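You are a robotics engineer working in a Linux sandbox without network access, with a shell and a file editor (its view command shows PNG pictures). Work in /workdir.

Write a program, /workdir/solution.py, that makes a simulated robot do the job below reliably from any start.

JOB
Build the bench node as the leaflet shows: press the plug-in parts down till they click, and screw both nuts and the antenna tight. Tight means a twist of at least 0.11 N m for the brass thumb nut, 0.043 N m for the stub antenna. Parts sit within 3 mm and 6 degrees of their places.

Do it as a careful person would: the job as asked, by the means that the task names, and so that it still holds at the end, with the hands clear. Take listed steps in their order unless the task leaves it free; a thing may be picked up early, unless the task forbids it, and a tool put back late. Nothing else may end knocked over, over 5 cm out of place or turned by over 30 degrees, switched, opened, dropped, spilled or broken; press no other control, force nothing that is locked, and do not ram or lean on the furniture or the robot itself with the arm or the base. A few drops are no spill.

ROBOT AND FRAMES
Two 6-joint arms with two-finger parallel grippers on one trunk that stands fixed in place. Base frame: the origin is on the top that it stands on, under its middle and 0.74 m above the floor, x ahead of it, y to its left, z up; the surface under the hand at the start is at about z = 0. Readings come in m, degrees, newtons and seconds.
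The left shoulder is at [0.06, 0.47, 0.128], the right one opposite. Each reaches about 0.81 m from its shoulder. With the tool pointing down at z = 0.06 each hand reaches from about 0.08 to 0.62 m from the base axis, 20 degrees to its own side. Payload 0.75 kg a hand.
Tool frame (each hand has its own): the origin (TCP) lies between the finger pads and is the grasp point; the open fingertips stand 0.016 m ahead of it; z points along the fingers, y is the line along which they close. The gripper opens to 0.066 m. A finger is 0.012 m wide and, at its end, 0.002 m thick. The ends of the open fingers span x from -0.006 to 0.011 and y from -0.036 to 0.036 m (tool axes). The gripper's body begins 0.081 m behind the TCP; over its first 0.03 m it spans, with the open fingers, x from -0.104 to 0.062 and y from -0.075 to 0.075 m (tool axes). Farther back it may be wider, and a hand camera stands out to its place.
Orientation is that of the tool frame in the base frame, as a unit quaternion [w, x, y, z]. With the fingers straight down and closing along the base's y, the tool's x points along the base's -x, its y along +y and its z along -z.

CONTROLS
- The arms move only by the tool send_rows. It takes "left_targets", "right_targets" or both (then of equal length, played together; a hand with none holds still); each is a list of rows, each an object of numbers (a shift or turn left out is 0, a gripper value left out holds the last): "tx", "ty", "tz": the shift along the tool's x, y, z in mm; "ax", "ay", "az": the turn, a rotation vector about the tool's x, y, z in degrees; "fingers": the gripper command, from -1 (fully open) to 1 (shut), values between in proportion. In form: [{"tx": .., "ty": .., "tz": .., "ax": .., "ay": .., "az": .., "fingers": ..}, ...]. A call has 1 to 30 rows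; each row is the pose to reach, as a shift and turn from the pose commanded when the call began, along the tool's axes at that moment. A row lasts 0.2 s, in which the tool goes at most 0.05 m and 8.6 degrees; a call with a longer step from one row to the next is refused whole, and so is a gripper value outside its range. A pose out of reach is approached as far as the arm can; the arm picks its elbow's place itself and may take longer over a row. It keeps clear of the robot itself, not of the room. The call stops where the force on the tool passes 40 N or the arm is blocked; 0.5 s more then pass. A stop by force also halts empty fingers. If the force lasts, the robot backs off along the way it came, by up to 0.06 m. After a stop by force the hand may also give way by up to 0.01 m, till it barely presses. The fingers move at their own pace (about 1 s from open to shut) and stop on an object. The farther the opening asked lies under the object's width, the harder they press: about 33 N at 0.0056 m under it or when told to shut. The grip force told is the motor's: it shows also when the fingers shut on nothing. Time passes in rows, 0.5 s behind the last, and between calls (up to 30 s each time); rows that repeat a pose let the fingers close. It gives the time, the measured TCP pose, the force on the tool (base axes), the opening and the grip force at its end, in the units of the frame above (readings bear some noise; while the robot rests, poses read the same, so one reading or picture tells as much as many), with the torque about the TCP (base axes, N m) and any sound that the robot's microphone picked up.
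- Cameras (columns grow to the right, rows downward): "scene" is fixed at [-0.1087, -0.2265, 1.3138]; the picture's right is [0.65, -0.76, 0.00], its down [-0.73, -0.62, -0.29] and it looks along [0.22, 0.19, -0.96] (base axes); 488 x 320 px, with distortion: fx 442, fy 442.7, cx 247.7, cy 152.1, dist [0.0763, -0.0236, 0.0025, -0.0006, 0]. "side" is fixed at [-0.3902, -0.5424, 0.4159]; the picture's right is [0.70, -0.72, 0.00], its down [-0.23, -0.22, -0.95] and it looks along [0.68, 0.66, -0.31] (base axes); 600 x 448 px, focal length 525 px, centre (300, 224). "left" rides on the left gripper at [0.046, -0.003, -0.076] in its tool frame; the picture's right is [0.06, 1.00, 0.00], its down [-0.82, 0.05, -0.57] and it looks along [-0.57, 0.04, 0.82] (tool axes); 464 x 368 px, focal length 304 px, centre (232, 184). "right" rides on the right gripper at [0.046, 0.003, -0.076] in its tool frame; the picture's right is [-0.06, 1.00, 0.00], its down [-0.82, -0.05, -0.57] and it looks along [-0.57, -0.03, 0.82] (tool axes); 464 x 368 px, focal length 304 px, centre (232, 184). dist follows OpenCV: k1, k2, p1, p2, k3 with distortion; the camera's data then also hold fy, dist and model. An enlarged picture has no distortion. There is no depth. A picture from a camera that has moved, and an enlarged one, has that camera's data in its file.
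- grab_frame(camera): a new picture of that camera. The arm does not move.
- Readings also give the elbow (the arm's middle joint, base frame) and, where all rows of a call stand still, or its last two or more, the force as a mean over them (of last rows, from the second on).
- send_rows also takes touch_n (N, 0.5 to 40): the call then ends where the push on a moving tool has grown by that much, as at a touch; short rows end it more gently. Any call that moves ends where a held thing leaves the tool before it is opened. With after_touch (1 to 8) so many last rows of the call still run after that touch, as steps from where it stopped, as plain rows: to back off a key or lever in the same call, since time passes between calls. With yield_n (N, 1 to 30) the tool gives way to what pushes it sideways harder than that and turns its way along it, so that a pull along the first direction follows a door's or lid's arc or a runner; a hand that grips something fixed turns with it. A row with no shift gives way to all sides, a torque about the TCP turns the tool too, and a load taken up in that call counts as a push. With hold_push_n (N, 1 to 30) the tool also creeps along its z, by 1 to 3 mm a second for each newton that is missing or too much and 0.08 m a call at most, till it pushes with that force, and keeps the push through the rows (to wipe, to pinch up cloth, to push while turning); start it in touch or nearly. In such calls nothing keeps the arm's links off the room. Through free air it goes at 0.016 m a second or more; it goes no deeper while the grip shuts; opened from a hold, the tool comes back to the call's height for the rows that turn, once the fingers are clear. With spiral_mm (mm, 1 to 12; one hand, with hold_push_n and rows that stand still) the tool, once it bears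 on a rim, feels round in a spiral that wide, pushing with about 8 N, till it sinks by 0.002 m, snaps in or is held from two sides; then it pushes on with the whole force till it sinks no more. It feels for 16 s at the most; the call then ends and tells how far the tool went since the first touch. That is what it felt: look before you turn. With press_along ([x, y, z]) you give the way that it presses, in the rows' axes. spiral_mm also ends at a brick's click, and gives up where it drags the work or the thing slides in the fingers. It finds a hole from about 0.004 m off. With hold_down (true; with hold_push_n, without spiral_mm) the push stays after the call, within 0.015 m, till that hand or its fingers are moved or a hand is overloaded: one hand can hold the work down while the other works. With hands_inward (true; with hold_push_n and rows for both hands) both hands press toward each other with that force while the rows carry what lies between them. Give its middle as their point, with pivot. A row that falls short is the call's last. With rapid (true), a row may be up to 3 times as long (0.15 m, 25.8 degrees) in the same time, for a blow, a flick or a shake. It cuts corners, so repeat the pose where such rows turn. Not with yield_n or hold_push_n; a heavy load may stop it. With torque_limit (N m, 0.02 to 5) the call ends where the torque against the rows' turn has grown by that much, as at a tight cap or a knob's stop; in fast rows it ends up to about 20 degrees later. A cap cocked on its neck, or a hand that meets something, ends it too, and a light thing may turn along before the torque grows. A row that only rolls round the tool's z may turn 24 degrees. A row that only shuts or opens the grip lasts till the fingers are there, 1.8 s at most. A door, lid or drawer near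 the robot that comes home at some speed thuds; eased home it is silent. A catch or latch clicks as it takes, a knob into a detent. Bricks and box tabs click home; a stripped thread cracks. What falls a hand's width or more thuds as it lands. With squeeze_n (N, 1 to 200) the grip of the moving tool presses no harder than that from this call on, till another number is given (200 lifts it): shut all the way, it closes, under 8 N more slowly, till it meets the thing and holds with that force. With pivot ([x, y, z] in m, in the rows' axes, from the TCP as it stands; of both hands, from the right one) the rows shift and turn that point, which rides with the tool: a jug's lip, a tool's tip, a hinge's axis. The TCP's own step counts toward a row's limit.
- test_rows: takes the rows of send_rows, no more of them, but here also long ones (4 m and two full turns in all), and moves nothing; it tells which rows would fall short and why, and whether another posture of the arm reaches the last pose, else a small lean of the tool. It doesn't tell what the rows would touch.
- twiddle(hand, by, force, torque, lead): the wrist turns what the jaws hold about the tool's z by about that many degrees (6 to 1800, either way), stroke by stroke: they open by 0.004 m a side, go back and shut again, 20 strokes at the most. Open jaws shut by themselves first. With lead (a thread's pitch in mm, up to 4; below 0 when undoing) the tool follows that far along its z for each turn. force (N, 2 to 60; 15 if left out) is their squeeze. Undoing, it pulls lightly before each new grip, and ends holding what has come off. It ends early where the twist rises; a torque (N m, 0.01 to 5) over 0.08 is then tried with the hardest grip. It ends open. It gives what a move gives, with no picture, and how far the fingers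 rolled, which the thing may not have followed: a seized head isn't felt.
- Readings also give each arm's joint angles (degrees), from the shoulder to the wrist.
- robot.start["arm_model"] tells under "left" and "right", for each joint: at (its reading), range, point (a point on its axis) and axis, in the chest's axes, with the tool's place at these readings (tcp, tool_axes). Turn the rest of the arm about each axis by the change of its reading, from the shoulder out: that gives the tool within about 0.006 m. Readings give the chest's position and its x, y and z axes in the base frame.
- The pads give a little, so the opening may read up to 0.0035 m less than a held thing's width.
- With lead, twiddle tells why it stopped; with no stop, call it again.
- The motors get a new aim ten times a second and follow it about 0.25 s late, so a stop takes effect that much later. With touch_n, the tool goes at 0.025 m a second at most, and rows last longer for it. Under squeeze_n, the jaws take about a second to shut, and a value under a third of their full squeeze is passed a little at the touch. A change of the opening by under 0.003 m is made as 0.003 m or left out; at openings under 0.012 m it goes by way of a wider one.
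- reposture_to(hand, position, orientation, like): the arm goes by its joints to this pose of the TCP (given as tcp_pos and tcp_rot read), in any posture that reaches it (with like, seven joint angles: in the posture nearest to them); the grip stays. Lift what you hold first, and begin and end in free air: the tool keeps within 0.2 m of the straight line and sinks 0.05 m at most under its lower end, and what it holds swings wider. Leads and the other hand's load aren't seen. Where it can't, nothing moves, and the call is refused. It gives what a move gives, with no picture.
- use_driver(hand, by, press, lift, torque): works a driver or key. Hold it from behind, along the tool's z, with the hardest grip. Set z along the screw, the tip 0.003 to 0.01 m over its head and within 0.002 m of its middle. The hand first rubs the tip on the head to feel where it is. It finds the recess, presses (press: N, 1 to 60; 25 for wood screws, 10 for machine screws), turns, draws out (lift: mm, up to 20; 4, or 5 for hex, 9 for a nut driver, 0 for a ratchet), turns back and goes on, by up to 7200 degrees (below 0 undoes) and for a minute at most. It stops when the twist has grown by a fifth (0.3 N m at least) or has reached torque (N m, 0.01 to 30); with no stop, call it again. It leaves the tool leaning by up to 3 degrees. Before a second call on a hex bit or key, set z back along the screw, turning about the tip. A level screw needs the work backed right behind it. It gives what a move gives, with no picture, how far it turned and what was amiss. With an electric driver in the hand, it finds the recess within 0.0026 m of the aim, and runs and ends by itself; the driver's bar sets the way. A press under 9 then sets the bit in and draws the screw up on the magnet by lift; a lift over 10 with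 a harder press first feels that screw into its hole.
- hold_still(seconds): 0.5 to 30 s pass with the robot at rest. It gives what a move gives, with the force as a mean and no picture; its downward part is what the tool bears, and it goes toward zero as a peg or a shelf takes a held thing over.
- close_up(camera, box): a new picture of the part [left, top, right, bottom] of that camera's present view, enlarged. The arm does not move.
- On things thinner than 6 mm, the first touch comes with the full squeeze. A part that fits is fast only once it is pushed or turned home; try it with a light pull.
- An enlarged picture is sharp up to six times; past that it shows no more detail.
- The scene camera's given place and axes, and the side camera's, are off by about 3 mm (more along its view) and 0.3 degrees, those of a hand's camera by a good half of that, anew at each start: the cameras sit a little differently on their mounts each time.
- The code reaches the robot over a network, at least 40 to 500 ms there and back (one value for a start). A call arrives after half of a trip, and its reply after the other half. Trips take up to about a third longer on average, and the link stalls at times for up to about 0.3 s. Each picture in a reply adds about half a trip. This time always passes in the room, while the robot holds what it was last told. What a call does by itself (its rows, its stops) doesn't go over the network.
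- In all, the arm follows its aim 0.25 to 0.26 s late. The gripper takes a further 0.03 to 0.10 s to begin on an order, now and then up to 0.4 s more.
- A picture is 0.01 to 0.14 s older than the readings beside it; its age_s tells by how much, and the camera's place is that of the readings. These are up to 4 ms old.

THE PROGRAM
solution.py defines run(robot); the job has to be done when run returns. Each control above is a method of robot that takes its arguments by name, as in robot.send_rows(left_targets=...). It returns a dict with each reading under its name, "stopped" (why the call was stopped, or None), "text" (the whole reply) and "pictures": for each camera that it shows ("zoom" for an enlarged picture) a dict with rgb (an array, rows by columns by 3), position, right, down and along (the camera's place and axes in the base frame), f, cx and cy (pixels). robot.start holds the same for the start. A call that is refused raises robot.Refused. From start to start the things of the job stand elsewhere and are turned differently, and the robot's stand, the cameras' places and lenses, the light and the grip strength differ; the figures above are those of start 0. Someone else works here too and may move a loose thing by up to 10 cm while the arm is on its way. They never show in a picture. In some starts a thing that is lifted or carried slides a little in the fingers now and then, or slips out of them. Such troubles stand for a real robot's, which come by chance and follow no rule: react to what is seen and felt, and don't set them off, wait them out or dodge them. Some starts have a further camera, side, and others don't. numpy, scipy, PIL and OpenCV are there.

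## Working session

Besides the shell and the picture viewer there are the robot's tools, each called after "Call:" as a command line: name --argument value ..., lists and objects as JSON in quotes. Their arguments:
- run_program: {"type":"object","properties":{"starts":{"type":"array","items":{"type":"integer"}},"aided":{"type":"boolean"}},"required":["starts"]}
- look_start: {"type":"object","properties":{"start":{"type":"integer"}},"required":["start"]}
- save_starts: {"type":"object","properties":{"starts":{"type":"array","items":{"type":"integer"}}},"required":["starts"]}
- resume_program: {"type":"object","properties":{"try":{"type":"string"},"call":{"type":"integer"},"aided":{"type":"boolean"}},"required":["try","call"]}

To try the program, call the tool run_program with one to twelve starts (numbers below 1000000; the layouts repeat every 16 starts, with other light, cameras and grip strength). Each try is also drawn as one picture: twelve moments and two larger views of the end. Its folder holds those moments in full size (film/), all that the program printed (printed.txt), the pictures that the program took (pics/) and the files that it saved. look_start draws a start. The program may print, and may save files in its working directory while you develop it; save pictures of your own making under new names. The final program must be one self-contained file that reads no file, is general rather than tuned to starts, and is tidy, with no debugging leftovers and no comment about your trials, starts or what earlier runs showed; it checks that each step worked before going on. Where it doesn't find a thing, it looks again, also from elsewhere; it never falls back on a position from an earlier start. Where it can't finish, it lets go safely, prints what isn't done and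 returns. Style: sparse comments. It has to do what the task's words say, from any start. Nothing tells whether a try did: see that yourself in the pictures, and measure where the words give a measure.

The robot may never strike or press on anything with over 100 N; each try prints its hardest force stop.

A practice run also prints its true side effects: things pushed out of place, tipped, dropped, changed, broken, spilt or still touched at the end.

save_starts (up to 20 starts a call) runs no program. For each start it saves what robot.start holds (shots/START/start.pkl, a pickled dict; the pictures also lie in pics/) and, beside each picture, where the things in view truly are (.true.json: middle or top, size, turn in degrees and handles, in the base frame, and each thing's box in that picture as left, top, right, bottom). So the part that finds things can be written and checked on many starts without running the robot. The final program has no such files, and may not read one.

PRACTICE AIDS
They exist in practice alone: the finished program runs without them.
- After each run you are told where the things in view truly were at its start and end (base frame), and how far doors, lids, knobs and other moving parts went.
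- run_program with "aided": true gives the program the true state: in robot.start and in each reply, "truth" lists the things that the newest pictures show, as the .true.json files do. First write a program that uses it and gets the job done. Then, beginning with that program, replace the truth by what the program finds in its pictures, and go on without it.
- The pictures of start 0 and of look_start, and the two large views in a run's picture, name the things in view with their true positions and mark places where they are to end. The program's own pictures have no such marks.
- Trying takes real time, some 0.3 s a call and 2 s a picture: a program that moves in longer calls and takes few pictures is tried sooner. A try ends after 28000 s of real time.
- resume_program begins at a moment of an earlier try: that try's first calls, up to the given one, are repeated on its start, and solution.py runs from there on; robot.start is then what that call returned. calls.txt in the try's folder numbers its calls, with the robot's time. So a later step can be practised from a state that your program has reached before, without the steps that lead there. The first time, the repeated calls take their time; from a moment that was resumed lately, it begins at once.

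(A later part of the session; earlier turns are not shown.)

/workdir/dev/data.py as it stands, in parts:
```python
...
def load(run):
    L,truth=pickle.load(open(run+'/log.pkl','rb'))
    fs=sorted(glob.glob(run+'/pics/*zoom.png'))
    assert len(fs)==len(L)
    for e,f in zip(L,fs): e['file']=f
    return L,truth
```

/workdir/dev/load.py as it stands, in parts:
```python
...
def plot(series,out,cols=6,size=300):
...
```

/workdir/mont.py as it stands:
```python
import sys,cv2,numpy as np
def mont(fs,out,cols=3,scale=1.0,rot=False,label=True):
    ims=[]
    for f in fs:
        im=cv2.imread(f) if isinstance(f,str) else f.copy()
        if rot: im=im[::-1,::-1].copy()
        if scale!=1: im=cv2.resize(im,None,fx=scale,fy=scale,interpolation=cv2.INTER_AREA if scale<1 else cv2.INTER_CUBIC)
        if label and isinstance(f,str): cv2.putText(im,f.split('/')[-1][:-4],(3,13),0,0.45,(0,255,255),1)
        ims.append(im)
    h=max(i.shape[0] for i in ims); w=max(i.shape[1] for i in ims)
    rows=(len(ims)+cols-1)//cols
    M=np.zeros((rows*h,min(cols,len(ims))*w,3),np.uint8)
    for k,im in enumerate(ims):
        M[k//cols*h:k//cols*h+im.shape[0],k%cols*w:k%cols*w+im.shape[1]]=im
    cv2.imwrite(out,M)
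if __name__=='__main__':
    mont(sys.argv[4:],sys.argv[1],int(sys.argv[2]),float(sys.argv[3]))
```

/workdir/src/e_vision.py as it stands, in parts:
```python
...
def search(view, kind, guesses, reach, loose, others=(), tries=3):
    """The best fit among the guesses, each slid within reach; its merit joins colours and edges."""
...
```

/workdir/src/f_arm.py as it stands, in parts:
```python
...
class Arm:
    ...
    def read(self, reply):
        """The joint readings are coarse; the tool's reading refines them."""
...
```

```bash
cd /workdir && awk '/===== nut/{f=1} f' runs/021_start2/log.txt | grep -v poise | cut -c1-190 | head -150
```

```text
[352 624s c11] ===== nut
[352 624s c11] plan nut right final False cost 0.12 1.50 lean 15.00 w 20
[355 633s c11] #93 check nut sup 0.96 len 72 d [ 1.14 -4.14 -0.95] [ 0.11  0.1  -1.19]
[357 635s c11] #94 check nut sup 0.95 len 68 d [ 0.29 -0.05 -0.62] [-0.01 -0.04  0.79]
[360 642s c11] pick miss [0.44 0.14 0.76] force [-1.1 -0.5  1.4]
[361 643s c11] gripped nut 18.50 20 24.30 force [0.83 1.12 4.6 ] moved [0.61 0.26 1.57]
[363 646s c12] #95 hold nut sup 0.72 len 71 d [ 0.51 -0.   -0.3 ] [-0.01 -2.46 -0.02]
[365 650s c12] #96 hold nut sup 0.84 len 74 d [-0.04 -0.02  0.06] [ 0.02  0.88 -0.05]
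[367 654s c12] put [0.59 1.59 0.55] [-2.  -2.5  0.5]
[368 656s c12] put [0.42 1.63 0.68] [-3.6 -3.   4.7]
[372 661s c12] #97 check nut sup 0.95 len 74 d [-0.15  0.56  0.65] [-0.02 -0.03  0.36]
[372 661s c12] plan nut right final True cost 0.00 0.01 lean 0.04 w 20
[374 665s c12] #98 check nut sup 0.89 len 82 d [ 0.23  0.47 -1.94] [ 0.12  0.27 -0.41]
[376 668s c12] #99 check nut sup 0.90 len 86 d [-0.12 -0.1   0.45] [-0.01  0.07 -0.04]
[379 673s c12] pick miss [-0.6  -0.06  0.14] force [-2.4 -4.2 -0.5]
[380 675s c12] gripped nut 18.90 20 24.60 force [-1.23 -2.02  0.81] moved [-1.27 -0.13  0.05]
[382 677s c12] #100 hold nut sup 0.93 len 85 d [ 0.09 -0.    0.11] [-0.2   0.75 -0.07]
[385 686s c12] #101 hold nut sup 0.93 len 79 d [-0.32 -0.02  0.53] [ 0.08 -0.33 -0.01]
[385 686s c12] #102 check node sup 0.84 len 870 d [ 3.75 -0.95  1.77] [-0.09 -0.5  -0.24]
[388 690s c12] #103 hold nut sup 0.94 len 79 d [ 0.29  0.03 -0.38] [0.05 0.34 0.  ]
[388 690s c12] #104 check node sup 0.75 len 576 d [-0.25 -0.39 -0.6 ] [-0.49  0.2   0.2 ]
[390 694s c12] hover [0. 0.] [-0.23 -0.18  2.19] [ 0.21 -0.58 -0.47] [-1.6 -5.2 -0.4]
[391 696s c12] dip [-0.74  0.4  -1.2 ] [-0.4 -3.   0.8]
[392 698s c12] dip [-0.75  0.64 -1.24] [-1.3 -6.1  1.7]
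[393 700s c12] dip [-0.81  0.54 -1.3 ] [1.3 0.6 7.3]
[394 700s c12] #105 hold nut sup 0.95 len 78 d [ 0.22  0.03 -0.3 ] [ 0.13  1.22 -0.01]
[394 700s c12] #106 check node sup 0.70 len 517 d [-0.11 -0.03 -0.05] [-0.45 -0.02 -0.77]
[394 700s c12] dipped [-0.72  0.31 -0.57] [1.3 0.6 7.3]
[398 708s c12] hover [ 0.25 -0.25] [-0.41 -0.04  3.65] [ 0.3 -0.1 -0.2] [-2.8 -6.5 -1.1]
[399 710s c12] dip [-0.69 -0.01 -0.45] [-2.  -4.6  2.9]
[400 712s c12] dip [-0.65 -0.19 -0.52] [-1.1 -3.7  7.4]
[401 714s c12] dip [-0.63 -0.06 -0.55] [-1.6 -4.2  5.3]
[402 714s c12] #107 hold nut sup 0.95 len 79 d [ 0.16  0.   -0.2 ] [ 0.08  1.63 -0.05]
[402 714s c13] #108 check node sup 0.68 len 493 d [-0.04  1.47  1.29] [ 0.95 -0.01  0.15]
[402 714s c13] dipped [ 0.15  0.54 -2.46] [-1.6 -4.2  5.3]
[403 715s c13] checkpoint t5 call 403
[404 717s c13] start j6 -148.29 lag 0.21 tq [0.16, -0.11, -0.01] off [0.01 0.56 4.85] F [-1.86 -2.96  1.95] w 18.90
[405 720s c13]  half j6 -0.47 lag 0.47 tq [0.16, -0.05, 0.01] off [ 2.82 -1.45  4.68] F [-0.8 -3.1  0.2] w 18.90
[406 722s c13]  full j6 169.52 lag 0.48 tq [-0.13, 0.02, 0.03] off [ 0.33 -1.62  3.7 ] F [0.1 2.8 5.7] w 18.90
[408 725s c13]  open j6 169.71 lag 0.02 tq [-0.07, 0.03, 0.01] off [ 0.36 -1.75  4.03] F [ 0.45  0.99 -0.59] w 26.90
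[409 729s c13]  back j6 -169.98 lag -0.02 tq [0.12, -0.01, -0.05] off [ 0.52 -0.93  3.7 ] F [0.6 1.2 0.7] w 26.90
[410 729s c13] #109 check node sup 0.46 len 455 d [-1.43 -0.74 -0.47] [0.01 0.43 0.01]
[410 729s c13] #110 check node sup 0.73 len 460 d [-3.02 -1.23 -0.48] [ 0.26  0.04 -1.48]
[410 729s c13] #111 nut nut sup 0.93 len 80 d [0.2  0.24 4.1 ] [ 0.02 -0.54  0.  ]
[410 729s c13] stroke 0 height 4.11 miss [-0.01  0.85  1.35]
[411 731s c13]  shut j6 -169.98 lag -0.02 tq [-0.11, 0.01, -0.01] off [ 0.   -0.    4.11] F [1.48 4.69 1.36] w 17.70
[413 735s c13]  half j6 -0.58 lag 0.58 tq [0.18, 0.02, 0.02] off [ 1.9  -1.16  3.85] F [-1.4 -3.1  0.1] w 17.70
[414 738s c13]  full j6 169.42 lag 0.58 tq [0.03, 0.02, 0.01] off [ 0.51 -0.73  2.97] F [ 0.3 -0.3  2.3] w 17.70
[416 741s c13]  open j6 169.52 lag 0.11 tq [-0.01, -0.01, 0.01] off [ 0.73 -0.86  3.18] F [ 0.44  1.77 -0.32] w 25.70
[417 745s c13]  back j6 -169.79 lag -0.21 tq [-0.1, 0.05, 0.0] off [ 1.13 -0.55  3.65] F [-0.5 -0.1 -0.3] w 25.70
[418 745s c13] #112 check node sup 0.73 len 443 d [-1.29 -0.22  0.47] [-0.45  0.08 -0.29]
[418 745s c13] #113 nut nut sup 0.93 len 80 d [ 0.17 -0.05  3.41] [ 0.28 -0.61 -0.  ]
[418 745s c13] stroke 1 height 3.41 miss [0.09 1.59 1.3 ]
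[420 750s c13]  re [0.82 0.73 1.31]
[421 751s c13]  shut j6 -168.78 lag -0.02 tq [-0.02, -0.08, 0.05] off [-0.    0.    3.41] F [0.84 0.08 3.11] w 18.90
[423 755s c13]  half j6 -0.30 lag 0.30 tq [-0.06, 0.24, 0.07] off [1.44 0.11 3.19] F [1.5 3.4 2.7] w 18.90
[424 758s c13]  full j6 169.31 lag 0.69 tq [-0.01, 0.04, 0.05] off [ 0.48 -0.84  2.53] F [1.2 1.8 4.1] w 18.90
[426 761s c13]  open j6 169.41 lag 0.12 tq [-0.02, 0.01, 0.0] off [ 0.46 -0.84  2.62] F [-0.27 -0.21 -1.01] w 26.90
[427 765s c13]  back j6 -169.58 lag -0.42 tq [0.09, -0.01, -0.03] off [0.   0.06 2.54] F [ 0.4 -0.1 -1.3] w 26.90
[428 765s c13] #114 check node sup 0.77 len 446 d [-0.35 -0.37 -0.41] [ 0.41 -0.05  0.06]
[428 765s c13] #115 nut nut sup 0.93 len 80 d [0.16 0.12 2.53] [ 0.29 -0.54  0.  ]
[428 765s c13] stroke 2 height 2.53 miss [-0.24  0.55  1.58]
[429 766s c13]  shut j6 -169.89 lag -0.11 tq [-0.12, 0.03, 0.01] off [0.   0.   2.53] F [1.72 3.47 0.38] w 17.70
[431 771s c13]  half j6 -0.48 lag 0.48 tq [0.06, -0.08, 0.01] off [ 2.  -1.1  2.4] F [-2.9 -3.8  1.3] w 17.70
[432 773s c13]  full j6 169.50 lag 0.50 tq [0.02, 0.04, -0.01] off [ 0.78 -0.98  2.09] F [-1.3 -2.9  2.1] w 17.70
[434 776s c13]  open j6 169.62 lag 0.10 tq [0.03, 0.0, 0.02] off [ 0.78 -1.04  2.17] F [ 0.1   0.9  -0.35] w 25.70
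[435 780s c13]  back j6 -170.08 lag 0.08 tq [0.07, -0.01, 0.0] off [ 0.6 -0.4  2.6] F [-1.2 -0.6 -0.9] w 25.70
[436 780s c13] #116 check node sup 0.75 len 438 d [-0.85 -0.53  0.01] [-0.1   0.03  0.34]
[436 780s c13] #117 nut nut sup 0.93 len 80 d [0.17 0.04 1.86] [ 0.34 -0.6  -0.  ]
[436 780s c13] stroke 3 height 1.86 miss [-0.32  0.58  0.8 ]
[437 782s c13]  shut j6 -170.07 lag 0.07 tq [-0.07, 0.06, 0.0] off [0.   0.   1.86] F [-0.15  0.36 -0.32] w 18.90
[439 786s c13]  half j6 -0.58 lag 0.58 tq [0.11, 0.04, 0.02] off [1.71 0.13 1.5 ] F [ 0.3 -2.6  0.9] w 18.90
[440 788s c13]  full j6 169.52 lag 0.48 tq [-0.06, 0.09, 0.07] off [ 0.96 -0.08  0.8 ] F [1.  0.6 2.9] w 18.90
[442 792s c13]  open j6 169.52 lag 0.21 tq [0.0, 0.02, 0.02] off [ 1.01 -0.05  0.88] F [ 0.64  2.38 -0.13] w 26.90
[443 796s c13]  back j6 -170.07 lag 0.07 tq [-0.09, 0.07, -0.04] off [0.29 0.54 1.25] F [ 2.8  5.3 -0.4] w 26.90
[444 796s c14] #118 check node sup 0.76 len 431 d [-0.3  -1.22 -0.02] [-0.04  0.02 -0.29]
[444 796s c14] #119 nut nut sup 0.93 len 80 d [0.14 0.06 1.06] [ 0.21 -0.56 -0.  ]
[444 796s c14] stroke 4 height 1.06 miss [-0.39 -0.35  0.25]
[445 798s c14]  shut j6 -170.08 lag 0.08 tq [-0.16, 0.11, 0.0] off [-0.    0.    1.06] F [2.28 5.25 1.41] w 17.70
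[447 802s c14]  half j6 -0.51 lag 0.51 tq [0.1, 0.07, 0.02] off [-0.06 -0.21  0.62] F [ 0.2 -1.8  1.1] w 17.70
[448 804s c14]  full j6 169.42 lag 0.58 tq [-0.04, 0.14, 0.05] off [ 0.17 -0.52  0.41] F [0.1 1.6 2.9] w 17.70
[450 807s c14]  open j6 169.61 lag 0.03 tq [-0.1, 0.02, 0.01] off [ 0.44 -0.48  0.43] F [ 0.65  2.66 -0.38] w 25.70
[451 812s c14]  back j6 -169.99 lag -0.01 tq [0.02, -0.01, 0.0] off [ 0.04 -0.84  0.62] F [1.2 2.3 0.8] w 25.70
[452 812s c14] #120 check node sup 0.76 len 439 d [-0.57 -0.25 -0.01] [ 0.17  0.01 -0.22]
[452 812s c14] #121 nut nut sup 0.94 len 80 d [0.09 0.16 0.18] [ 0.19 -0.65 -0.  ]
[452 812s c14] stroke 5 height 0.18 miss [ 0.1  -0.81  0.14]
[453 813s c14]  shut j6 -170.00 lag -0.00 tq [-0.2, 0.01, 0.02] off [ 0.   -0.    0.18] F [1.92 4.22 3.09] w 18.90
[456 818s c14]  fine j6 -164.40 lag 0.54 tq [-0.04, 0.0, 0.04] off [-0.09  0.08 -0.04] F [ 2.   4.7 10.9] w 18.90
[457 820s c14]  fine j6 -158.08 lag 0.21 tq [-0.07, 0.01, 0.02] off [ 0.04  0.21 -0.15] F [ 0.7  4.8 11.5] w 18.90
[458 822s c14]  fine j6 -143.38 lag 0.51 tq [-0.04, -0.05, 0.08] off [ 0.04  0.21 -0.18] F [1.4 3.1 9.5] w 18.90
[459 824s c14]  fine j6 -137.48 lag 0.61 tq [0.15, -0.09, 0.04] off [ 0.18  0.28 -0.12] F [0.2 0.4 6.6] w 18.90
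[460 825s c14]  fine j6 -131.29 lag 0.42 tq [0.15, -0.16, 0.05] off [ 0.26  0.23 -0.23] F [-0.8 -1.1  6.7] w 18.90
[461 827s c14]  fine j6 -125.21 lag 0.34 tq [-0.03, 0.03, 0.03] off [ 0.26  0.14 -0.25] F [ 1.8  4.  12.6] w 18.90
[462 828s c14]  fine j6 -119.19 lag 0.33 tq [0.01, -0.02, 0.05] off [ 0.35  0.1  -0.31] F [0.2 0.8 8.9] w 18.90
[463 830s c14]  fine j6 -113.30 lag 0.44 tq [-0.04, 0.03, 0.03] off [ 0.38  0.07 -0.32] F [ 2.2  5.8 11.8] w 18.90
[464 832s c14]  fine j6 -107.18 lag 0.32 tq [-0.03, 0.02, 0.05] off [ 0.41  0.09 -0.33] F [ 1.7  4.1 10.8] w 18.90
[465 834s c14]  fine j6 -101.29 lag 0.42 tq [-0.01, 0.01, 0.06] off [ 0.39 -0.04 -0.43] F [-0.8  1.6 11.3] w 18.90
[466 835s c14]  fine j6 -95.07 lag 0.21 tq [-0.04, 0.02, 0.05] off [ 0.45 -0.01 -0.46] F [ 1.8  5.3 13.2] w 18.90
[467 837s c14]  fine j6 -80.38 lag 0.51 tq [0.07, -0.1, 0.06] off [ 0.39  0.02 -0.57] F [-0.2 -0.4 10.5] w 18.90
[468 839s c14]  fine j6 -74.27 lag 0.41 tq [0.17, -0.07, 0.04] off [ 0.43 -0.08 -0.57] F [-1.2 -2.7  6.8] w 18.90
[469 840s c14]  fine j6 -68.29 lag 0.43 tq [-0.03, -0.14, 0.06] off [ 0.41 -0.1  -0.47] F [ 0.   0.5 10.8] w 18.90
[470 842s c14]  fine j6 -62.39 lag 0.53 tq [-0.09, -0.12, 0.06] off [ 0.24  0.03 -0.62] F [ 1.6  3.4 12.6] w 18.90
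[471 844s c14]  fine j6 -56.26 lag 0.40 tq [-0.03, -0.11, 0.05] off [ 0.28 -0.01 -0.67] F [ 1.   0.7 10.2] w 18.90
[472 845s c14]  fine j6 -50.37 lag 0.51 tq [-0.07, -0.12, 0.04] off [ 0.24 -0.1  -0.68] F [ 0.2  0.9 10.6] w 18.90
[473 847s c14]  fine j6 -44.21 lag 0.35 tq [-0.1, -0.08, 0.08] off [ 0.18 -0.08 -0.72] F [ 0.7  3.3 10.6] w 18.90
[474 849s c14]  fine j6 -38.32 lag 0.46 tq [0.05, -0.22, 0.08] off [ 0.15 -0.15 -0.73] F [ 0.6 -0.8  8.2] w 18.90
[475 850s c14]  fine j6 -32.37 lag 0.51 tq [0.0, -0.11, 0.07] off [ 0.13 -0.07 -0.75] F [-0.5 -0.3  9.5] w 18.90
[476 852s c14]  fine j6 -26.49 lag 0.63 tq [-0.11, -0.07, 0.09] off [ 0.12 -0.21 -0.78] F [ 1.   3.4 11.2] w 18.90
[477 854s c14]  fine j6 -20.39 lag 0.53 tq [0.04, -0.04, 0.06] off [ 0.04 -0.14 -0.75] F [-0.7  1.6  8.7] w 18.90
[478 856s c14]  fine j6 -14.51 lag 0.64 tq [0.03, -0.01, 0.11] off [ 0.04 -0.21 -0.85] F [0.3 1.4 9.4] w 18.90
[479 857s c14]  fine j6 -8.49 lag 0.63 tq [-0.05, 0.05, 0.06] off [ 0.21 -0.35 -0.89] F [ 0.5  1.6 12. ] w 18.90
[480 859s c14]  fine j6 -2.39 lag 0.53 tq [0.11, -0.03, 0.07] off [ 0.39 -0.32 -0.96] F [-0.9 -2.3  8.3] w 18.90
[481 861s c14]  fine j6 3.31 lag 0.82 tq [-0.1, -0.06, 0.14] off [ 0.16 -0.31 -0.95] F [ 1.4  2.6 10.5] w 18.90
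[482 862s c14]  fine j6 9.31 lag 0.83 tq [-0.12, -0.04, 0.15] off [ 0.39 -0.37 -1.19] F [ 1.4  3.4 10.1] w 18.90
[483 864s c14]  fine j6 15.41 lag 0.72 tq [0.0, -0.12, 0.1] off [ 0.8  -0.56 -1.14] F [-0.7 -4.4  8.5] w 18.90
[484 866s c14]  fine j6 21.62 lag 0.52 tq [-0.1, -0.01, 0.02] off [ 1.35 -1.1  -1.59] F [ 0.1  0.5 11.2] w 18.00
[485 867s c14]  fine j6 27.40 lag 0.73 tq [-0.15, -0.01, 0.09] off [ 1.24 -1.27 -1.85] F [-1.   0.2  8.9] w 17.70
[486 869s c14]  fine j6 33.20 lag 0.94 tq [-0.15, 0.01, 0.2] off [ 1.58 -1.25 -2.33] F [ 0.5  0.8 12.2] w 17.70
[487 871s c14]  fine j6 38.82 lag 1.32 tq [0.0, -0.08, 0.13] off [ 1.46 -1.27 -2.52] F [-1.5 -2.5  8.1] w 17.70
[488 873s c14] done j6 39.00 lag 0.03 tq [-0.17, 0.05, -0.01] off [ 1.35 -1.29 -2.35] F [1.73 3.64 1.71] w 17.70
[492 878s c14] #122 check node sup 0.77 len 1083 d [-0.47  0.52 -0.45] [ 0.16 -0.2  -0.45]
[492 878s c14] #123 after nut sup 0.91 len 80 d [-0.08 -0.47  0.8 ] [ 0.7  -0.13 -0.03]
[493 880s c14] checkpoint 6 call 493
[493 880s c14] ===== nut
[493 880s c14] plan nut right final True cost 0.00 0.02 lean 0.00 w 20
[495 883s c14] #124 check nut sup 0.91 len 80 d [ 1.64 -3.91 -2.89] [-0.31  0.08 -0.41]
[497 885s c14] #125 check nut sup 0.90 len 86 d [ 0.01 -0.04  0.38] [-0.22  0.15 -0.44]
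[501 893s c14] pick miss [-0.17 -0.    0.69] force [-1.5 -0.8  0.6]
[502 894s c14] gripped nut 18.90 20 24.90 force [-1.31 -1.    0.8 ] moved [-0.15 -0.07  0.76]
[504 897s c14] #126 hold nut sup 0.90 len 85 d [0.07 0.04 0.11] [-0.03  0.02 -0.05]
[507 905s c14] #127 hold nut sup 0.94 len 79 d [-0.27 -0.04  0.51] [ 0.   -0.29 -0.01]
[507 905s c15] #128 check node sup 0.77 len 783 d [ 0.53 -0.44 -0.52] [-0.53 -0.09 -0.14]
[510 909s c15] #129 hold nut sup 0.96 len 79 d [-0.15  0.01  0.2 ] [ 0.03 -0.93  0.  ]
[510 909s c15] #130 check node sup 0.74 len 683 d [-0.05  0.23  0.47] [ 0.08 -0.06  0.01]
[514 917s c15] hover [0. 0.] [-0.4  -0.43  2.85] [ 0.38 -0.5  -0.04] [ 1.2  3.9 -2.5]
[515 919s c15] dip [ 1.22 -0.04 -2.39] [-0.6 -4.   1.2]
[516 919s c15] #131 hold nut sup 0.93 len 79 d [ 0.35  0.06 -0.09] [ 0.06 -0.73 -0.01]
[516 919s c15] #132 check node sup 0.73 len 645 d [-0.5  -0.33  0.11] [-0.06 -0.06 -0.22]
[516 919s c15] dipped [ 0.73  0.65 -2.39] [-0.6 -4.   1.2]
[517 921s c15] checkpoint t6 call 517
[518 923s c15] start j6 -145.30 lag 0.22 tq [0.1, 0.03, 0.05] off [0.51 0.9  4.64] F [-0.04 -1.49  3.62] w 18.90
[519 925s c15]  half j6 -0.76 lag 0.76 tq [-0.02, -0.02, 0.0] off [0.24 0.9  4.36] F [1.2 0.3 2.3] w 19.00
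[520 928s c15]  full j6 169.70 lag 0.30 tq [0.14, 0.04, -0.02] off [1.01 0.86 3.95] F [ 0.  -2.7 -1.4] w 19.00
[522 931s c15]  open j6 169.80 lag 0.22 tq [-0.01, 0.03, 0.05] off [1.   0.82 4.18] F [-0.72 -1.76 -0.87] w 27.00
[523 935s c15]  back j6 -169.60 lag -0.40 tq [-0.07, 0.07, -0.01] off [1.29 1.09 5.09] F [-1.5 -0.2 -0.6] w 27.00
[524 935s c15] #133 check node sup 0.83 len 630 d [-0.04 -0.42  0.26] [-0.02  0.17 -0.43]
[524 935s c15] #134 nut nut sup 0.87 len 79 d [ 0.66 -0.51  4.81] [ 0.12 -0.11  0.  ]
[524 935s c15] stroke 0 height 4.81 miss [-0.65  1.14  1.07]
[528 943s c15]  re [0.08 1.   1.7 ]
[529 944s c15]  shut j6 -170.31 lag 0.12 tq [-0.12, -0.03, 0.01] off [-0.   -0.    4.81] F [ 0.34 -0.42  4.46] w 17.70
```

```bash
cd /workdir && for s in 2 5 11 14 1 10; do echo "== $s"; awk '/===== nut/{f=1} f' runs/021_start$s/log.txt | grep -E "stroke|=====|done|reply|crack" | cut -c1-150; done
```

```text
== 2
[352 624s c11] ===== nut
[410 729s c13] stroke 0 height 4.11 miss [-0.01  0.85  1.35]
[418 745s c13] stroke 1 height 3.41 miss [0.09 1.59 1.3 ]
[428 765s c13] stroke 2 height 2.53 miss [-0.24  0.55  1.58]
[436 780s c13] stroke 3 height 1.86 miss [-0.32  0.58  0.8 ]
[444 796s c14] stroke 4 height 1.06 miss [-0.39 -0.35  0.25]
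[452 812s c14] stroke 5 height 0.18 miss [ 0.1  -0.81  0.14]
[488 873s c14] done j6 39.00 lag 0.03 tq [-0.17, 0.05, -0.01] off [ 1.35 -1.29 -2.35] F [1.73 3.64 1.71] w 17.70
[493 880s c14] ===== nut
[524 935s c15] stroke 0 height 4.81 miss [-0.65  1.14  1.07]
[536 958s c15] stroke 1 height 4.05 miss [-1.11  1.16  0.67]
[547 979s c15] stroke 2 height 3.26 miss [-0.39  1.19  1.46]
[557 999s c16] stroke 3 height 3.15 miss [-0.13  2.02  2.06]
[568 1021s c16] stroke 4 height 2.04 miss [-1.   -0.53 -0.6 ]
[578 1040s c16] stroke 5 height 1.88 miss [-0.15  2.78  0.77]
[591 1065s c17] stroke 6 height 0.64 miss [ 2.24  2.37 -0.25]
    checkpoint(job,n); note('=====',step.kind.name); job.do(step)
== 5
[315 536s c10] ===== nut
[353 604s c11] stroke 0 height 4.13 miss [-0.38 -0.45 -0.69]
[361 619s c11] stroke 1 height 3.06 miss [-0.39 -0.4  -2.56]
[371 639s c12] stroke 2 height 2.54 miss [-0.53 -0.51 -0.24]
[379 654s c12] stroke 3 height 1.97 miss [-0.88 -0.42 -1.6 ]
[388 670s c12] stroke 4 height 0.95 miss [-0.46  0.03 -1.64]
[397 687s c12] stroke 5 height 0.48 miss [-1.05 -1.25 -0.53]
[423 730s c12] done j6 -6.00 lag 0.02 tq [-0.17, 0.07, -0.03] off [ 2.98 -0.68  0.13] F [-0.31 -1.51 -2.93] w 18.90
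[428 736s c12] ===== nut
[457 801s c13] stroke 0 height 4.50 miss [-0.48 -0.18  0.73]
[465 816s c13] stroke 1 height 3.92 miss [-0.73 -0.41  0.43]
[473 831s c14] stroke 2 height 3.20 miss [-0.28  0.04  0.03]
[481 846s c14] stroke 3 height 2.41 miss [-0.68 -0.56 -0.55]
[489 861s c14] stroke 4 height 1.78 miss [-0.52 -0.86 -1.57]
[499 880s c14] stroke 5 height 0.91 miss [-0.47  0.77  1.22]
[507 895s c15] stroke 6 height 1.24 miss [0.16 0.25 1.39]
[510 901s c15]   reply send_rows stopped in row 9 (right hand): the held thing left the tool; the commanded pose is now the measured one
    checkpoint(job,n); note('=====',step.kind.name); job.do(step)
    raise Trouble(self.reply["stopped"] or "a pose was out of reach")
== 11
[400 769s c14] ===== nut
[476 922s c16] stroke 0 height 5.04 miss [-1.1   3.77  0.03]
[488 946s c16] stroke 1 height 3.05 miss [-0.52  0.58 -0.82]
[497 964s c16] stroke 2 height 2.26 miss [0.17 0.06 0.14]
[505 980s c17] stroke 3 height 1.56 miss [ 0.57  0.37 -0.23]
[513 995s c17] stroke 4 height 0.79 miss [-0.25  0.54 -0.74]
[527 1020s c17] done j6 -74.78 lag -0.19 tq [0.18, 0.11, -0.05] off [-0.22  0.01  0.4 ] F [ 0.58 -1.8  -0.06] w 18.80
[532 1027s c17] ===== nut
[617 1208s c20] stroke 0 height 4.07 miss [-0.84  0.42  0.67]
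[625 1224s c20] stroke 1 height 3.22 miss [-0.97  0.88  0.14]
[635 1244s c20] stroke 2 height 2.46 miss [-0.9   1.23 -0.17]
[649 1272s c20] stroke 3 height 1.70 miss [ 0.04 -0.26  0.09]
[657 1287s c20] stroke 4 height 0.95 miss [-0.01  0.97 -0.44]
[665 1303s c21] stroke 5 height 0.26 miss [-0.32  1.52 -1.19]
[711 1384s c21]   reply send_rows stopped in row 5 (left hand): the held thing left the tool; the commanded pose is now the measured one
    checkpoint(job,n); note('=====',step.kind.name); job.do(step)
    raise Trouble(self.reply["stopped"] or "a pose was out of reach")
== 14
[309 520s c11] ===== nut
[388 666s c13] stroke 0 height 4.21 miss [-0.68  0.63  1.34]
[396 681s c13] stroke 1 height 3.45 miss [-0.3   0.02  0.68]
[404 696s c14] stroke 2 height 2.79 miss [-0.66 -0.79  0.65]
[414 715s c14] stroke 3 height 1.74 miss [ 0.02  0.24 -0.59]
[422 730s c14] stroke 4 height 1.07 miss [-0.42  0.11 -0.95]
[431 746s c14] stroke 5 height 0.77 miss [-0.09 -0.02 -1.31]
[457 789s c14] done j6 8.72 lag -0.08 tq [0.12, -0.14, -0.03] off [-4.36 -0.26 -0.22] F [-0.13  0.01 -3.85] w 17.40
[462 796s c15] ===== nut
[492 844s c15] stroke 0 height 4.70 miss [-0.88 -0.99  1.39]
[503 865s c16] stroke 1 height 3.89 miss [-0.18 -0.53  0.17]
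[511 880s c16] stroke 2 height 3.17 miss [-0.14 -0.89 -0.16]
[519 895s c16] stroke 3 height 1.73 miss [-0.12 -1.3  -0.42]
[529 914s c16] stroke 4 height 1.56 miss [-0.01 -0.57  0.31]
[537 929s c16] stroke 5 height 0.91 miss [ 0.16 -1.72 -0.32]
[549 951s c17] stroke 6 height 0.10 miss [ 1.56 -1.    0.79]
    checkpoint(job,n); note('=====',step.kind.name); job.do(step)
== 1
[340 632s c12] ===== nut
[371 690s c13] stroke 0 height 4.88 miss [ 0.48  0.34 -0.28]
[379 706s c13] stroke 1 height 4.19 miss [ 0.14 -0.26 -1.59]
[388 723s c13] stroke 2 height 3.40 miss [-0.81 -0.42  0.2 ]
[396 739s c13] stroke 3 height 2.78 miss [-0.89 -2.72 -1.06]
[407 761s c14] stroke 4 height 1.95 miss [0.55 0.16 0.72]
[415 777s c14] stroke 5 height 1.03 miss [ 0.05 -0.55 -0.43]
[419 785s c14]   reply send_rows stopped in row 9 (right hand): the held thing left the tool; the commanded pose is now the measured one
    checkpoint(job,n); note('=====',step.kind.name); job.do(step)
    raise Trouble(self.reply["stopped"] or "a pose was out of reach")
== 10
[272 460s c10] ===== nut
[330 564s c11] stroke 0 height 5.25 miss [-0.76  0.24  3.64]
[340 583s c12] stroke 1 height 4.56 miss [-1.17  0.09 -1.51]
[350 601s c12] stroke 2 height 3.74 miss [0.84 0.67 0.63]
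[362 622s c12] stroke 3 height 2.99 miss [-0.04  0.4  -0.19]
[370 637s c12] stroke 4 height 2.27 miss [-0.83  0.11 -1.09]
[379 653s c12] stroke 5 height 1.59 miss [-1.41 -0.42  1.21]
[391 675s c13] stroke 6 height 1.48 miss [ 0.34 -0.04  0.34]
[394 681s c13]   reply send_rows stopped in row 6 (right hand): the held thing left the tool; the commanded pose is now the measured one
    checkpoint(job,n); note('=====',step.kind.name); job.do(step)
    raise Trouble(self.reply["stopped"] or "a pose was out of reach")
```

```bash
cd /workdir && cat > /tmp/p1.py <<'E'
exec(open('/workdir/dev/load.py').read())
import re
ser=[]
for s in (1,2,5,10,11,14):
    L=open(f'/workdir/runs/021_start{s}/log.txt').read().split('===== nut')[1:]
    for n,blk in enumerate(L):
        js=[];lag=[];tq=[];z=[];tot=0;last=None
        for l in blk.split('\n'):
            m=re.search(r' fine j6 (\S+) lag (\S+) tq \[(\S+), (\S+), (\S+)\]',l)
            if m:
                j=float(m[1]); 
                if last is not None and j>last: tot+=j-last
                last=j; js.append(tot); lag.append(float(m[2])); tq.append(float(m[5]))
        if js: ser.append((f'{s}.{n}',[(js,lag),(js,np.array(tq)*5)],((0,500),(-0.5,3.2))))
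plot(ser,'/tmp/o.png',4,380)
E
python3 /tmp/p1.py
```

```text
(no output)
```

View /tmp/o.png

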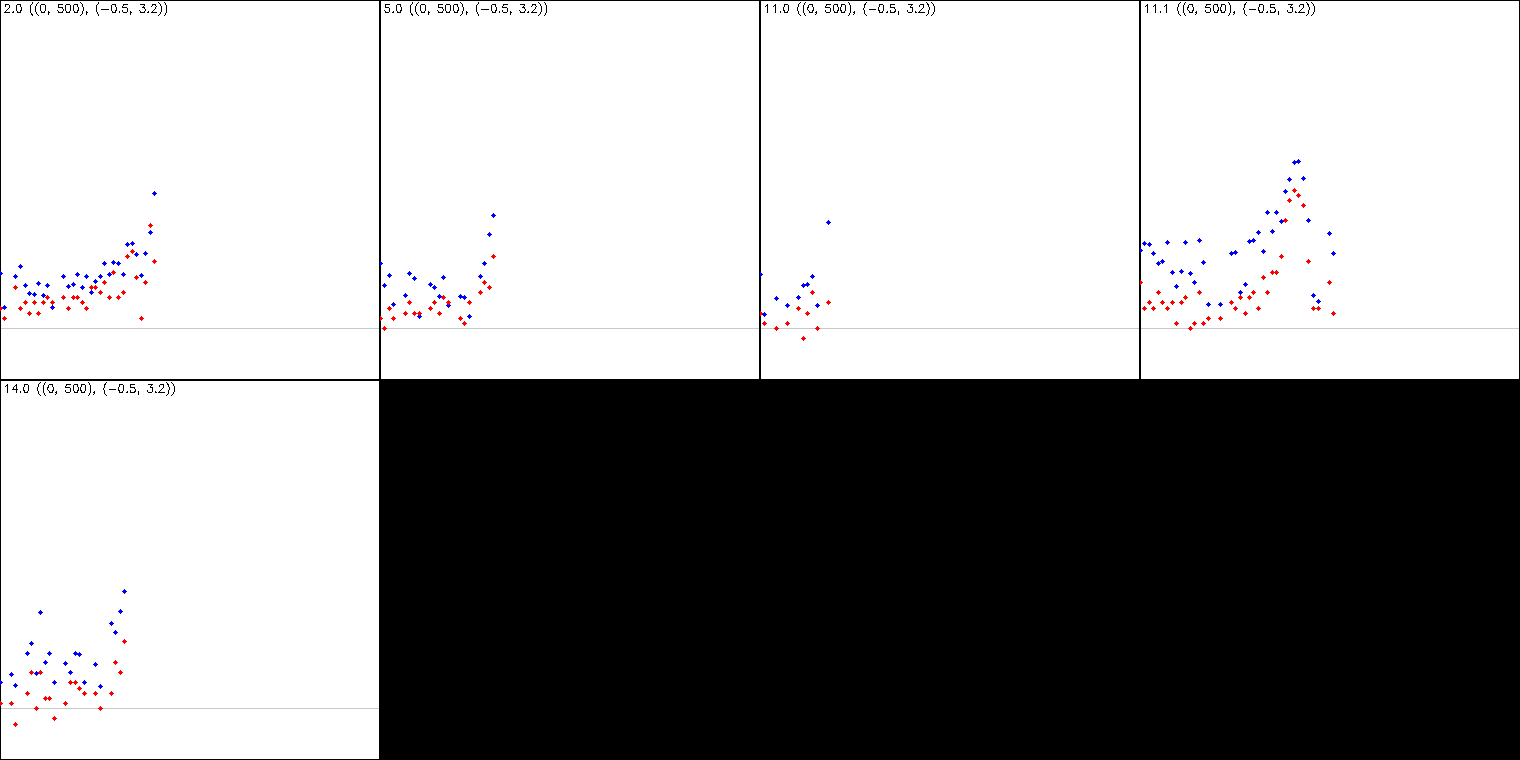

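```bash
cd /workdir && tail -n 62 runs/021_start11/log.txt | head -48 | cut -c1-150 | sed 's/\[[0-9]* [0-9]*s c[0-9]*\]//'; echo; grep -A16 "stroke 5" runs/021_start10/log.txt | cut -c1-150| sed 's/\[[0-9]* [0-9]*s c[0-9]*\]//'; ls runs/021_start10/dbg | tail -3;  ls runs/021_start1/dbg | tail -3
```

```text
  fine j6 -146.70 lag 0.73 tq [0.02, 0.1, 0.04] off [-0.03  0.    0.07] F [ 0.7 -1.4 11. ] w 17.60
  fine j6 -140.60 lag 0.63 tq [-0.01, 0.12, 0.07] off [-0.01  0.13  0.05] F [ 1.  -2.  11.4] w 17.60
  fine j6 -134.62 lag 0.65 tq [0.05, 0.06, 0.05] off [-0.05  0.15  0.1 ] F [ 2.1 -5.2 10.3] w 17.60
  fine j6 -128.81 lag 0.84 tq [0.09, 0.06, 0.04] off [-0.07 -0.17  0.1 ] F [ 0.8 -1.3 11.9] w 17.60
  fine j6 -122.52 lag 0.55 tq [0.1, 0.06, 0.05] off [-0.04 -0.11  0.07] F [ 1.6 -2.2 11.1] w 17.60
  fine j6 -116.38 lag 0.41 tq [0.04, 0.12, 0.01] off [-0.06 -0.18 -0.  ] F [ 3.1 -4.6  9.7] w 17.60
  fine j6 -110.53 lag 0.56 tq [0.04, 0.08, 0.05] off [-0.08 -0.06 -0.03] F [ 1.6 -4.7 11.8] w 17.60
  fine j6 -104.81 lag 0.84 tq [-0.28, -0.04, 0.06] off [-0.13 -0.38 -0.02] F [ 1.7 -0.9  3.8] w 17.60
  fine j6 -98.51 lag 0.54 tq [0.17, 0.14, 0.0] off [ 0.11 -0.37 -0.23] F [ 1.  -3.4  6.9] w 17.60
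  fine j6 -92.42 lag 0.45 tq [-0.25, -0.18, 0.01] off [ 0.11 -0.43 -0.27] F [ 0.4 -3.1  3.9] w 17.60
  fine j6 -86.83 lag 0.86 tq [0.07, 0.11, 0.07] off [ 0.12 -0.39 -0.41] F [ 3.5 -5.8 11.1] w 17.60
  fine j6 -80.61 lag 0.64 tq [-0.29, 0.04, 0.01] off [ 0.08 -0.5  -0.41] F [ 1.6 -2.3  6.4] w 17.60
  fine j6 -74.21 lag 0.24 tq [0.06, -0.01, 0.02] off [ 0.09 -0.58 -0.4 ] F [ 2.4 -4.7  8.5] w 17.60
  fine j6 -59.21 lag 0.24 tq [-0.26, -0.13, 0.02] off [ 0.15 -0.89 -0.31] F [ 0.9 -2.   3.7] w 17.60
  fine j6 -44.70 lag 0.73 tq [-0.29, 0.02, 0.05] off [ 0.11 -1.   -0.49] F [ 1.2 -2.7  5.5] w 17.60
  fine j6 -38.71 lag 0.74 tq [-0.27, 0.04, 0.04] off [ 0.01 -1.12 -0.39] F [ 0.9 -3.   4.4] w 17.60
  fine j6 -32.32 lag 0.35 tq [0.11, 0.11, 0.06] off [ 0.01 -1.04 -0.54] F [ 1.  -5.6  9.4] w 17.60
  fine j6 -26.40 lag 0.43 tq [-0.26, 0.03, 0.03] off [-0.08 -1.21 -0.47] F [ 0.5 -2.5  4.4] w 17.60
  fine j6 -20.82 lag 0.85 tq [0.1, 0.13, 0.06] off [-0.06 -1.05 -0.58] F [ 2.  -5.  10.1] w 17.60
  fine j6 -14.83 lag 0.86 tq [0.03, 0.12, 0.07] off [ 0.08 -1.31 -0.4 ] F [ 0.8 -3.3  7.6] w 17.60
  fine j6 -8.91 lag 0.94 tq [0.14, 0.1, 0.04] off [ 0.04 -1.23 -0.57] F [ 2.6 -6.   8.7] w 17.60
  fine j6 -2.72 lag 0.75 tq [0.08, 0.09, 0.1] off [-0.06 -1.15 -0.59] F [ 0.6 -3.1  8.4] w 17.60
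  fine j6 2.90 lag 1.13 tq [-0.23, -0.01, 0.07] off [-0.06 -1.18 -0.6 ] F [ 0.4 -2.2  3.5] w 17.60
  fine j6 9.08 lag 0.95 tq [0.09, 0.08, 0.11] off [-0.04 -1.27 -0.73] F [ 0.8 -4.4  9.2] w 17.60
  fine j6 14.90 lag 1.13 tq [0.09, 0.05, 0.11] off [-0.07 -1.44 -0.76] F [ 1.2 -4.7 10.7] w 17.60
  fine j6 20.99 lag 1.04 tq [-0.02, 0.03, 0.14] off [-0.17 -1.42 -0.84] F [ 1.3 -4.7  8.7] w 17.60
  fine j6 26.69 lag 1.34 tq [0.1, 0.02, 0.21] off [-0.31 -1.5  -0.92] F [ 0.8 -4.7 10.4] w 17.60
  fine j6 32.58 lag 1.45 tq [-0.06, 0.0, 0.25] off [-0.37 -1.54 -0.95] F [-0.4 -0.7  8.7] w 17.60
  fine j6 38.41 lag 1.62 tq [0.04, 0.03, 0.27] off [-0.46 -1.51 -1.22] F [ 1.2 -4.4  9.1] w 17.90
  fine j6 44.40 lag 1.63 tq [-0.15, -0.03, 0.26] off [-0.79 -1.63 -1.36] F [ 0.1 -1.5  7. ] w 17.90
  fine j6 50.57 lag 1.46 tq [-0.23, -0.05, 0.24] off [-1.7  -2.31 -1.32] F [-0.3  0.4  5.3] w 18.50
  fine j6 56.98 lag 1.05 tq [-0.22, -0.2, 0.13] off [-2.67 -2.63 -1.33] F [0.  1.6 3.7] w 18.50
  fine j6 63.71 lag 0.32 tq [0.02, -0.08, 0.04] off [-4.49 -2.63 -1.39] F [1.1 0.7 8.5] w 18.20
  fine j6 69.77 lag 0.26 tq [-0.08, -0.11, 0.04] off [-5.56 -2.12 -1.56] F [2.6 1.8 8.3] w 17.60
  fine j6 84.10 lag 0.93 tq [0.06, -0.01, 0.09] off [-8.01 -1.24 -1.74] F [ 5.6 -1.2  9.2] w 16.50
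  fine j6 90.30 lag 0.73 tq [-0.01, 0.06, 0.03] off [-8.54 -0.51 -1.75] F [ 5.6 -1.4 10.9] w 16.20
   reply send_rows stopped in row 5 (left hand): the held thing left the tool; the commanded pose is now the measured one
 Traceback (most recent call last):
  File "solution.py", line 1754, in run
    checkpoint(job,n); note('=====',step.kind.name); job.do(step)
                                                     ~~~~~~^^^^^^
  File "solution.py", line 1613, in do
    elif self.carry(step, []):
         ~~~~~~~~~~^^^^^^^^^^
  File "solution.py", line 1605, in carry
    Fitting(self, arm, step, tools[0, costs.argmin()]).run()
    ~~~~~~~~~~~~~~~~~~~~~~~~~~~~~~~~~~~~~~~~~~~~~~~~~~~~~~^^
  File "solution.py", line 1502, in run

 stroke 5 height 1.59 miss [-1.41 -0.42  1.21]
    poise 0 [-1.66 -0.49] -1.21 0.27
    poise 1 [-1.39  0.29] 3.77 0.32
    poise 2 [-1.02  0.28] 3.94 0.27
    poise 3 [ 0.32 -0.66] 4.23 0.32
  re [ 1.07 -0.59 -0.16]
  shut j6 -169.70 lag -0.30 tq [0.07, -0.23, 0.03] off [0.   0.   1.59] F [-2.93 -1.93  1.7 ] w 19.00
  half j6 -0.58 lag 0.58 tq [0.21, 0.03, 0.13] off [-1.06  1.19  1.38] F [-0.8 -1.3  0.4] w 19.00
  full j6 169.00 lag 1.00 tq [0.06, 0.17, 0.28] off [0.48 0.32 0.72] F [ 0.2 -0.6  2.6] w 18.50
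  open j6 169.21 lag -0.14 tq [0.02, 0.03, 0.02] off [0.45 0.24 0.8 ] F [ 0.09 -0.03 -0.7 ] w 26.50
  back j6 -169.79 lag -0.21 tq [-0.01, 0.1, 0.02] off [ 0.24 -0.88  1.61] F [2.8 0.6 0.8] w 26.50
 #107 check node sup 0.23 len 756 d [ 0.1  -0.11  0.77] [ 0.47 -0.5  -0.32]
 #108 check node sup 0.29 len 525 d [8.69 8.59 0.33] [ 0.48 -0.53  1.47]
 #109 nut nut sup 0.95 len 81 d [-0.36 -0.04  1.48] [ 0.26 -0.61  0.  ]
 stroke 6 height 1.48 miss [ 0.34 -0.04  0.34]
  shut j6 -169.79 lag -0.21 tq [0.07, 0.19, -0.04] off [ 0.   -0.    1.48] F [3.06 0.63 2.59] w 18.70
   reply send_rows stopped in row 6 (right hand): the held thing left the tool; the commanded pose is now the measured one
107_check.jpg
108_check.jpg
109_nut.jpg
112_nut.jpg
113_check.jpg
114_nut.jpg
```

```bash
cd /workdir && python3 mont.py /tmp/o.png 4 1 $(ls runs/021_start10/dbg/*nut.jpg | tail -4) $(ls runs/021_start2/dbg/*nut.jpg | tail -4) $(ls runs/021_start5/dbg/*nut.jpg | tail -4)
```

```text
(no output)
```

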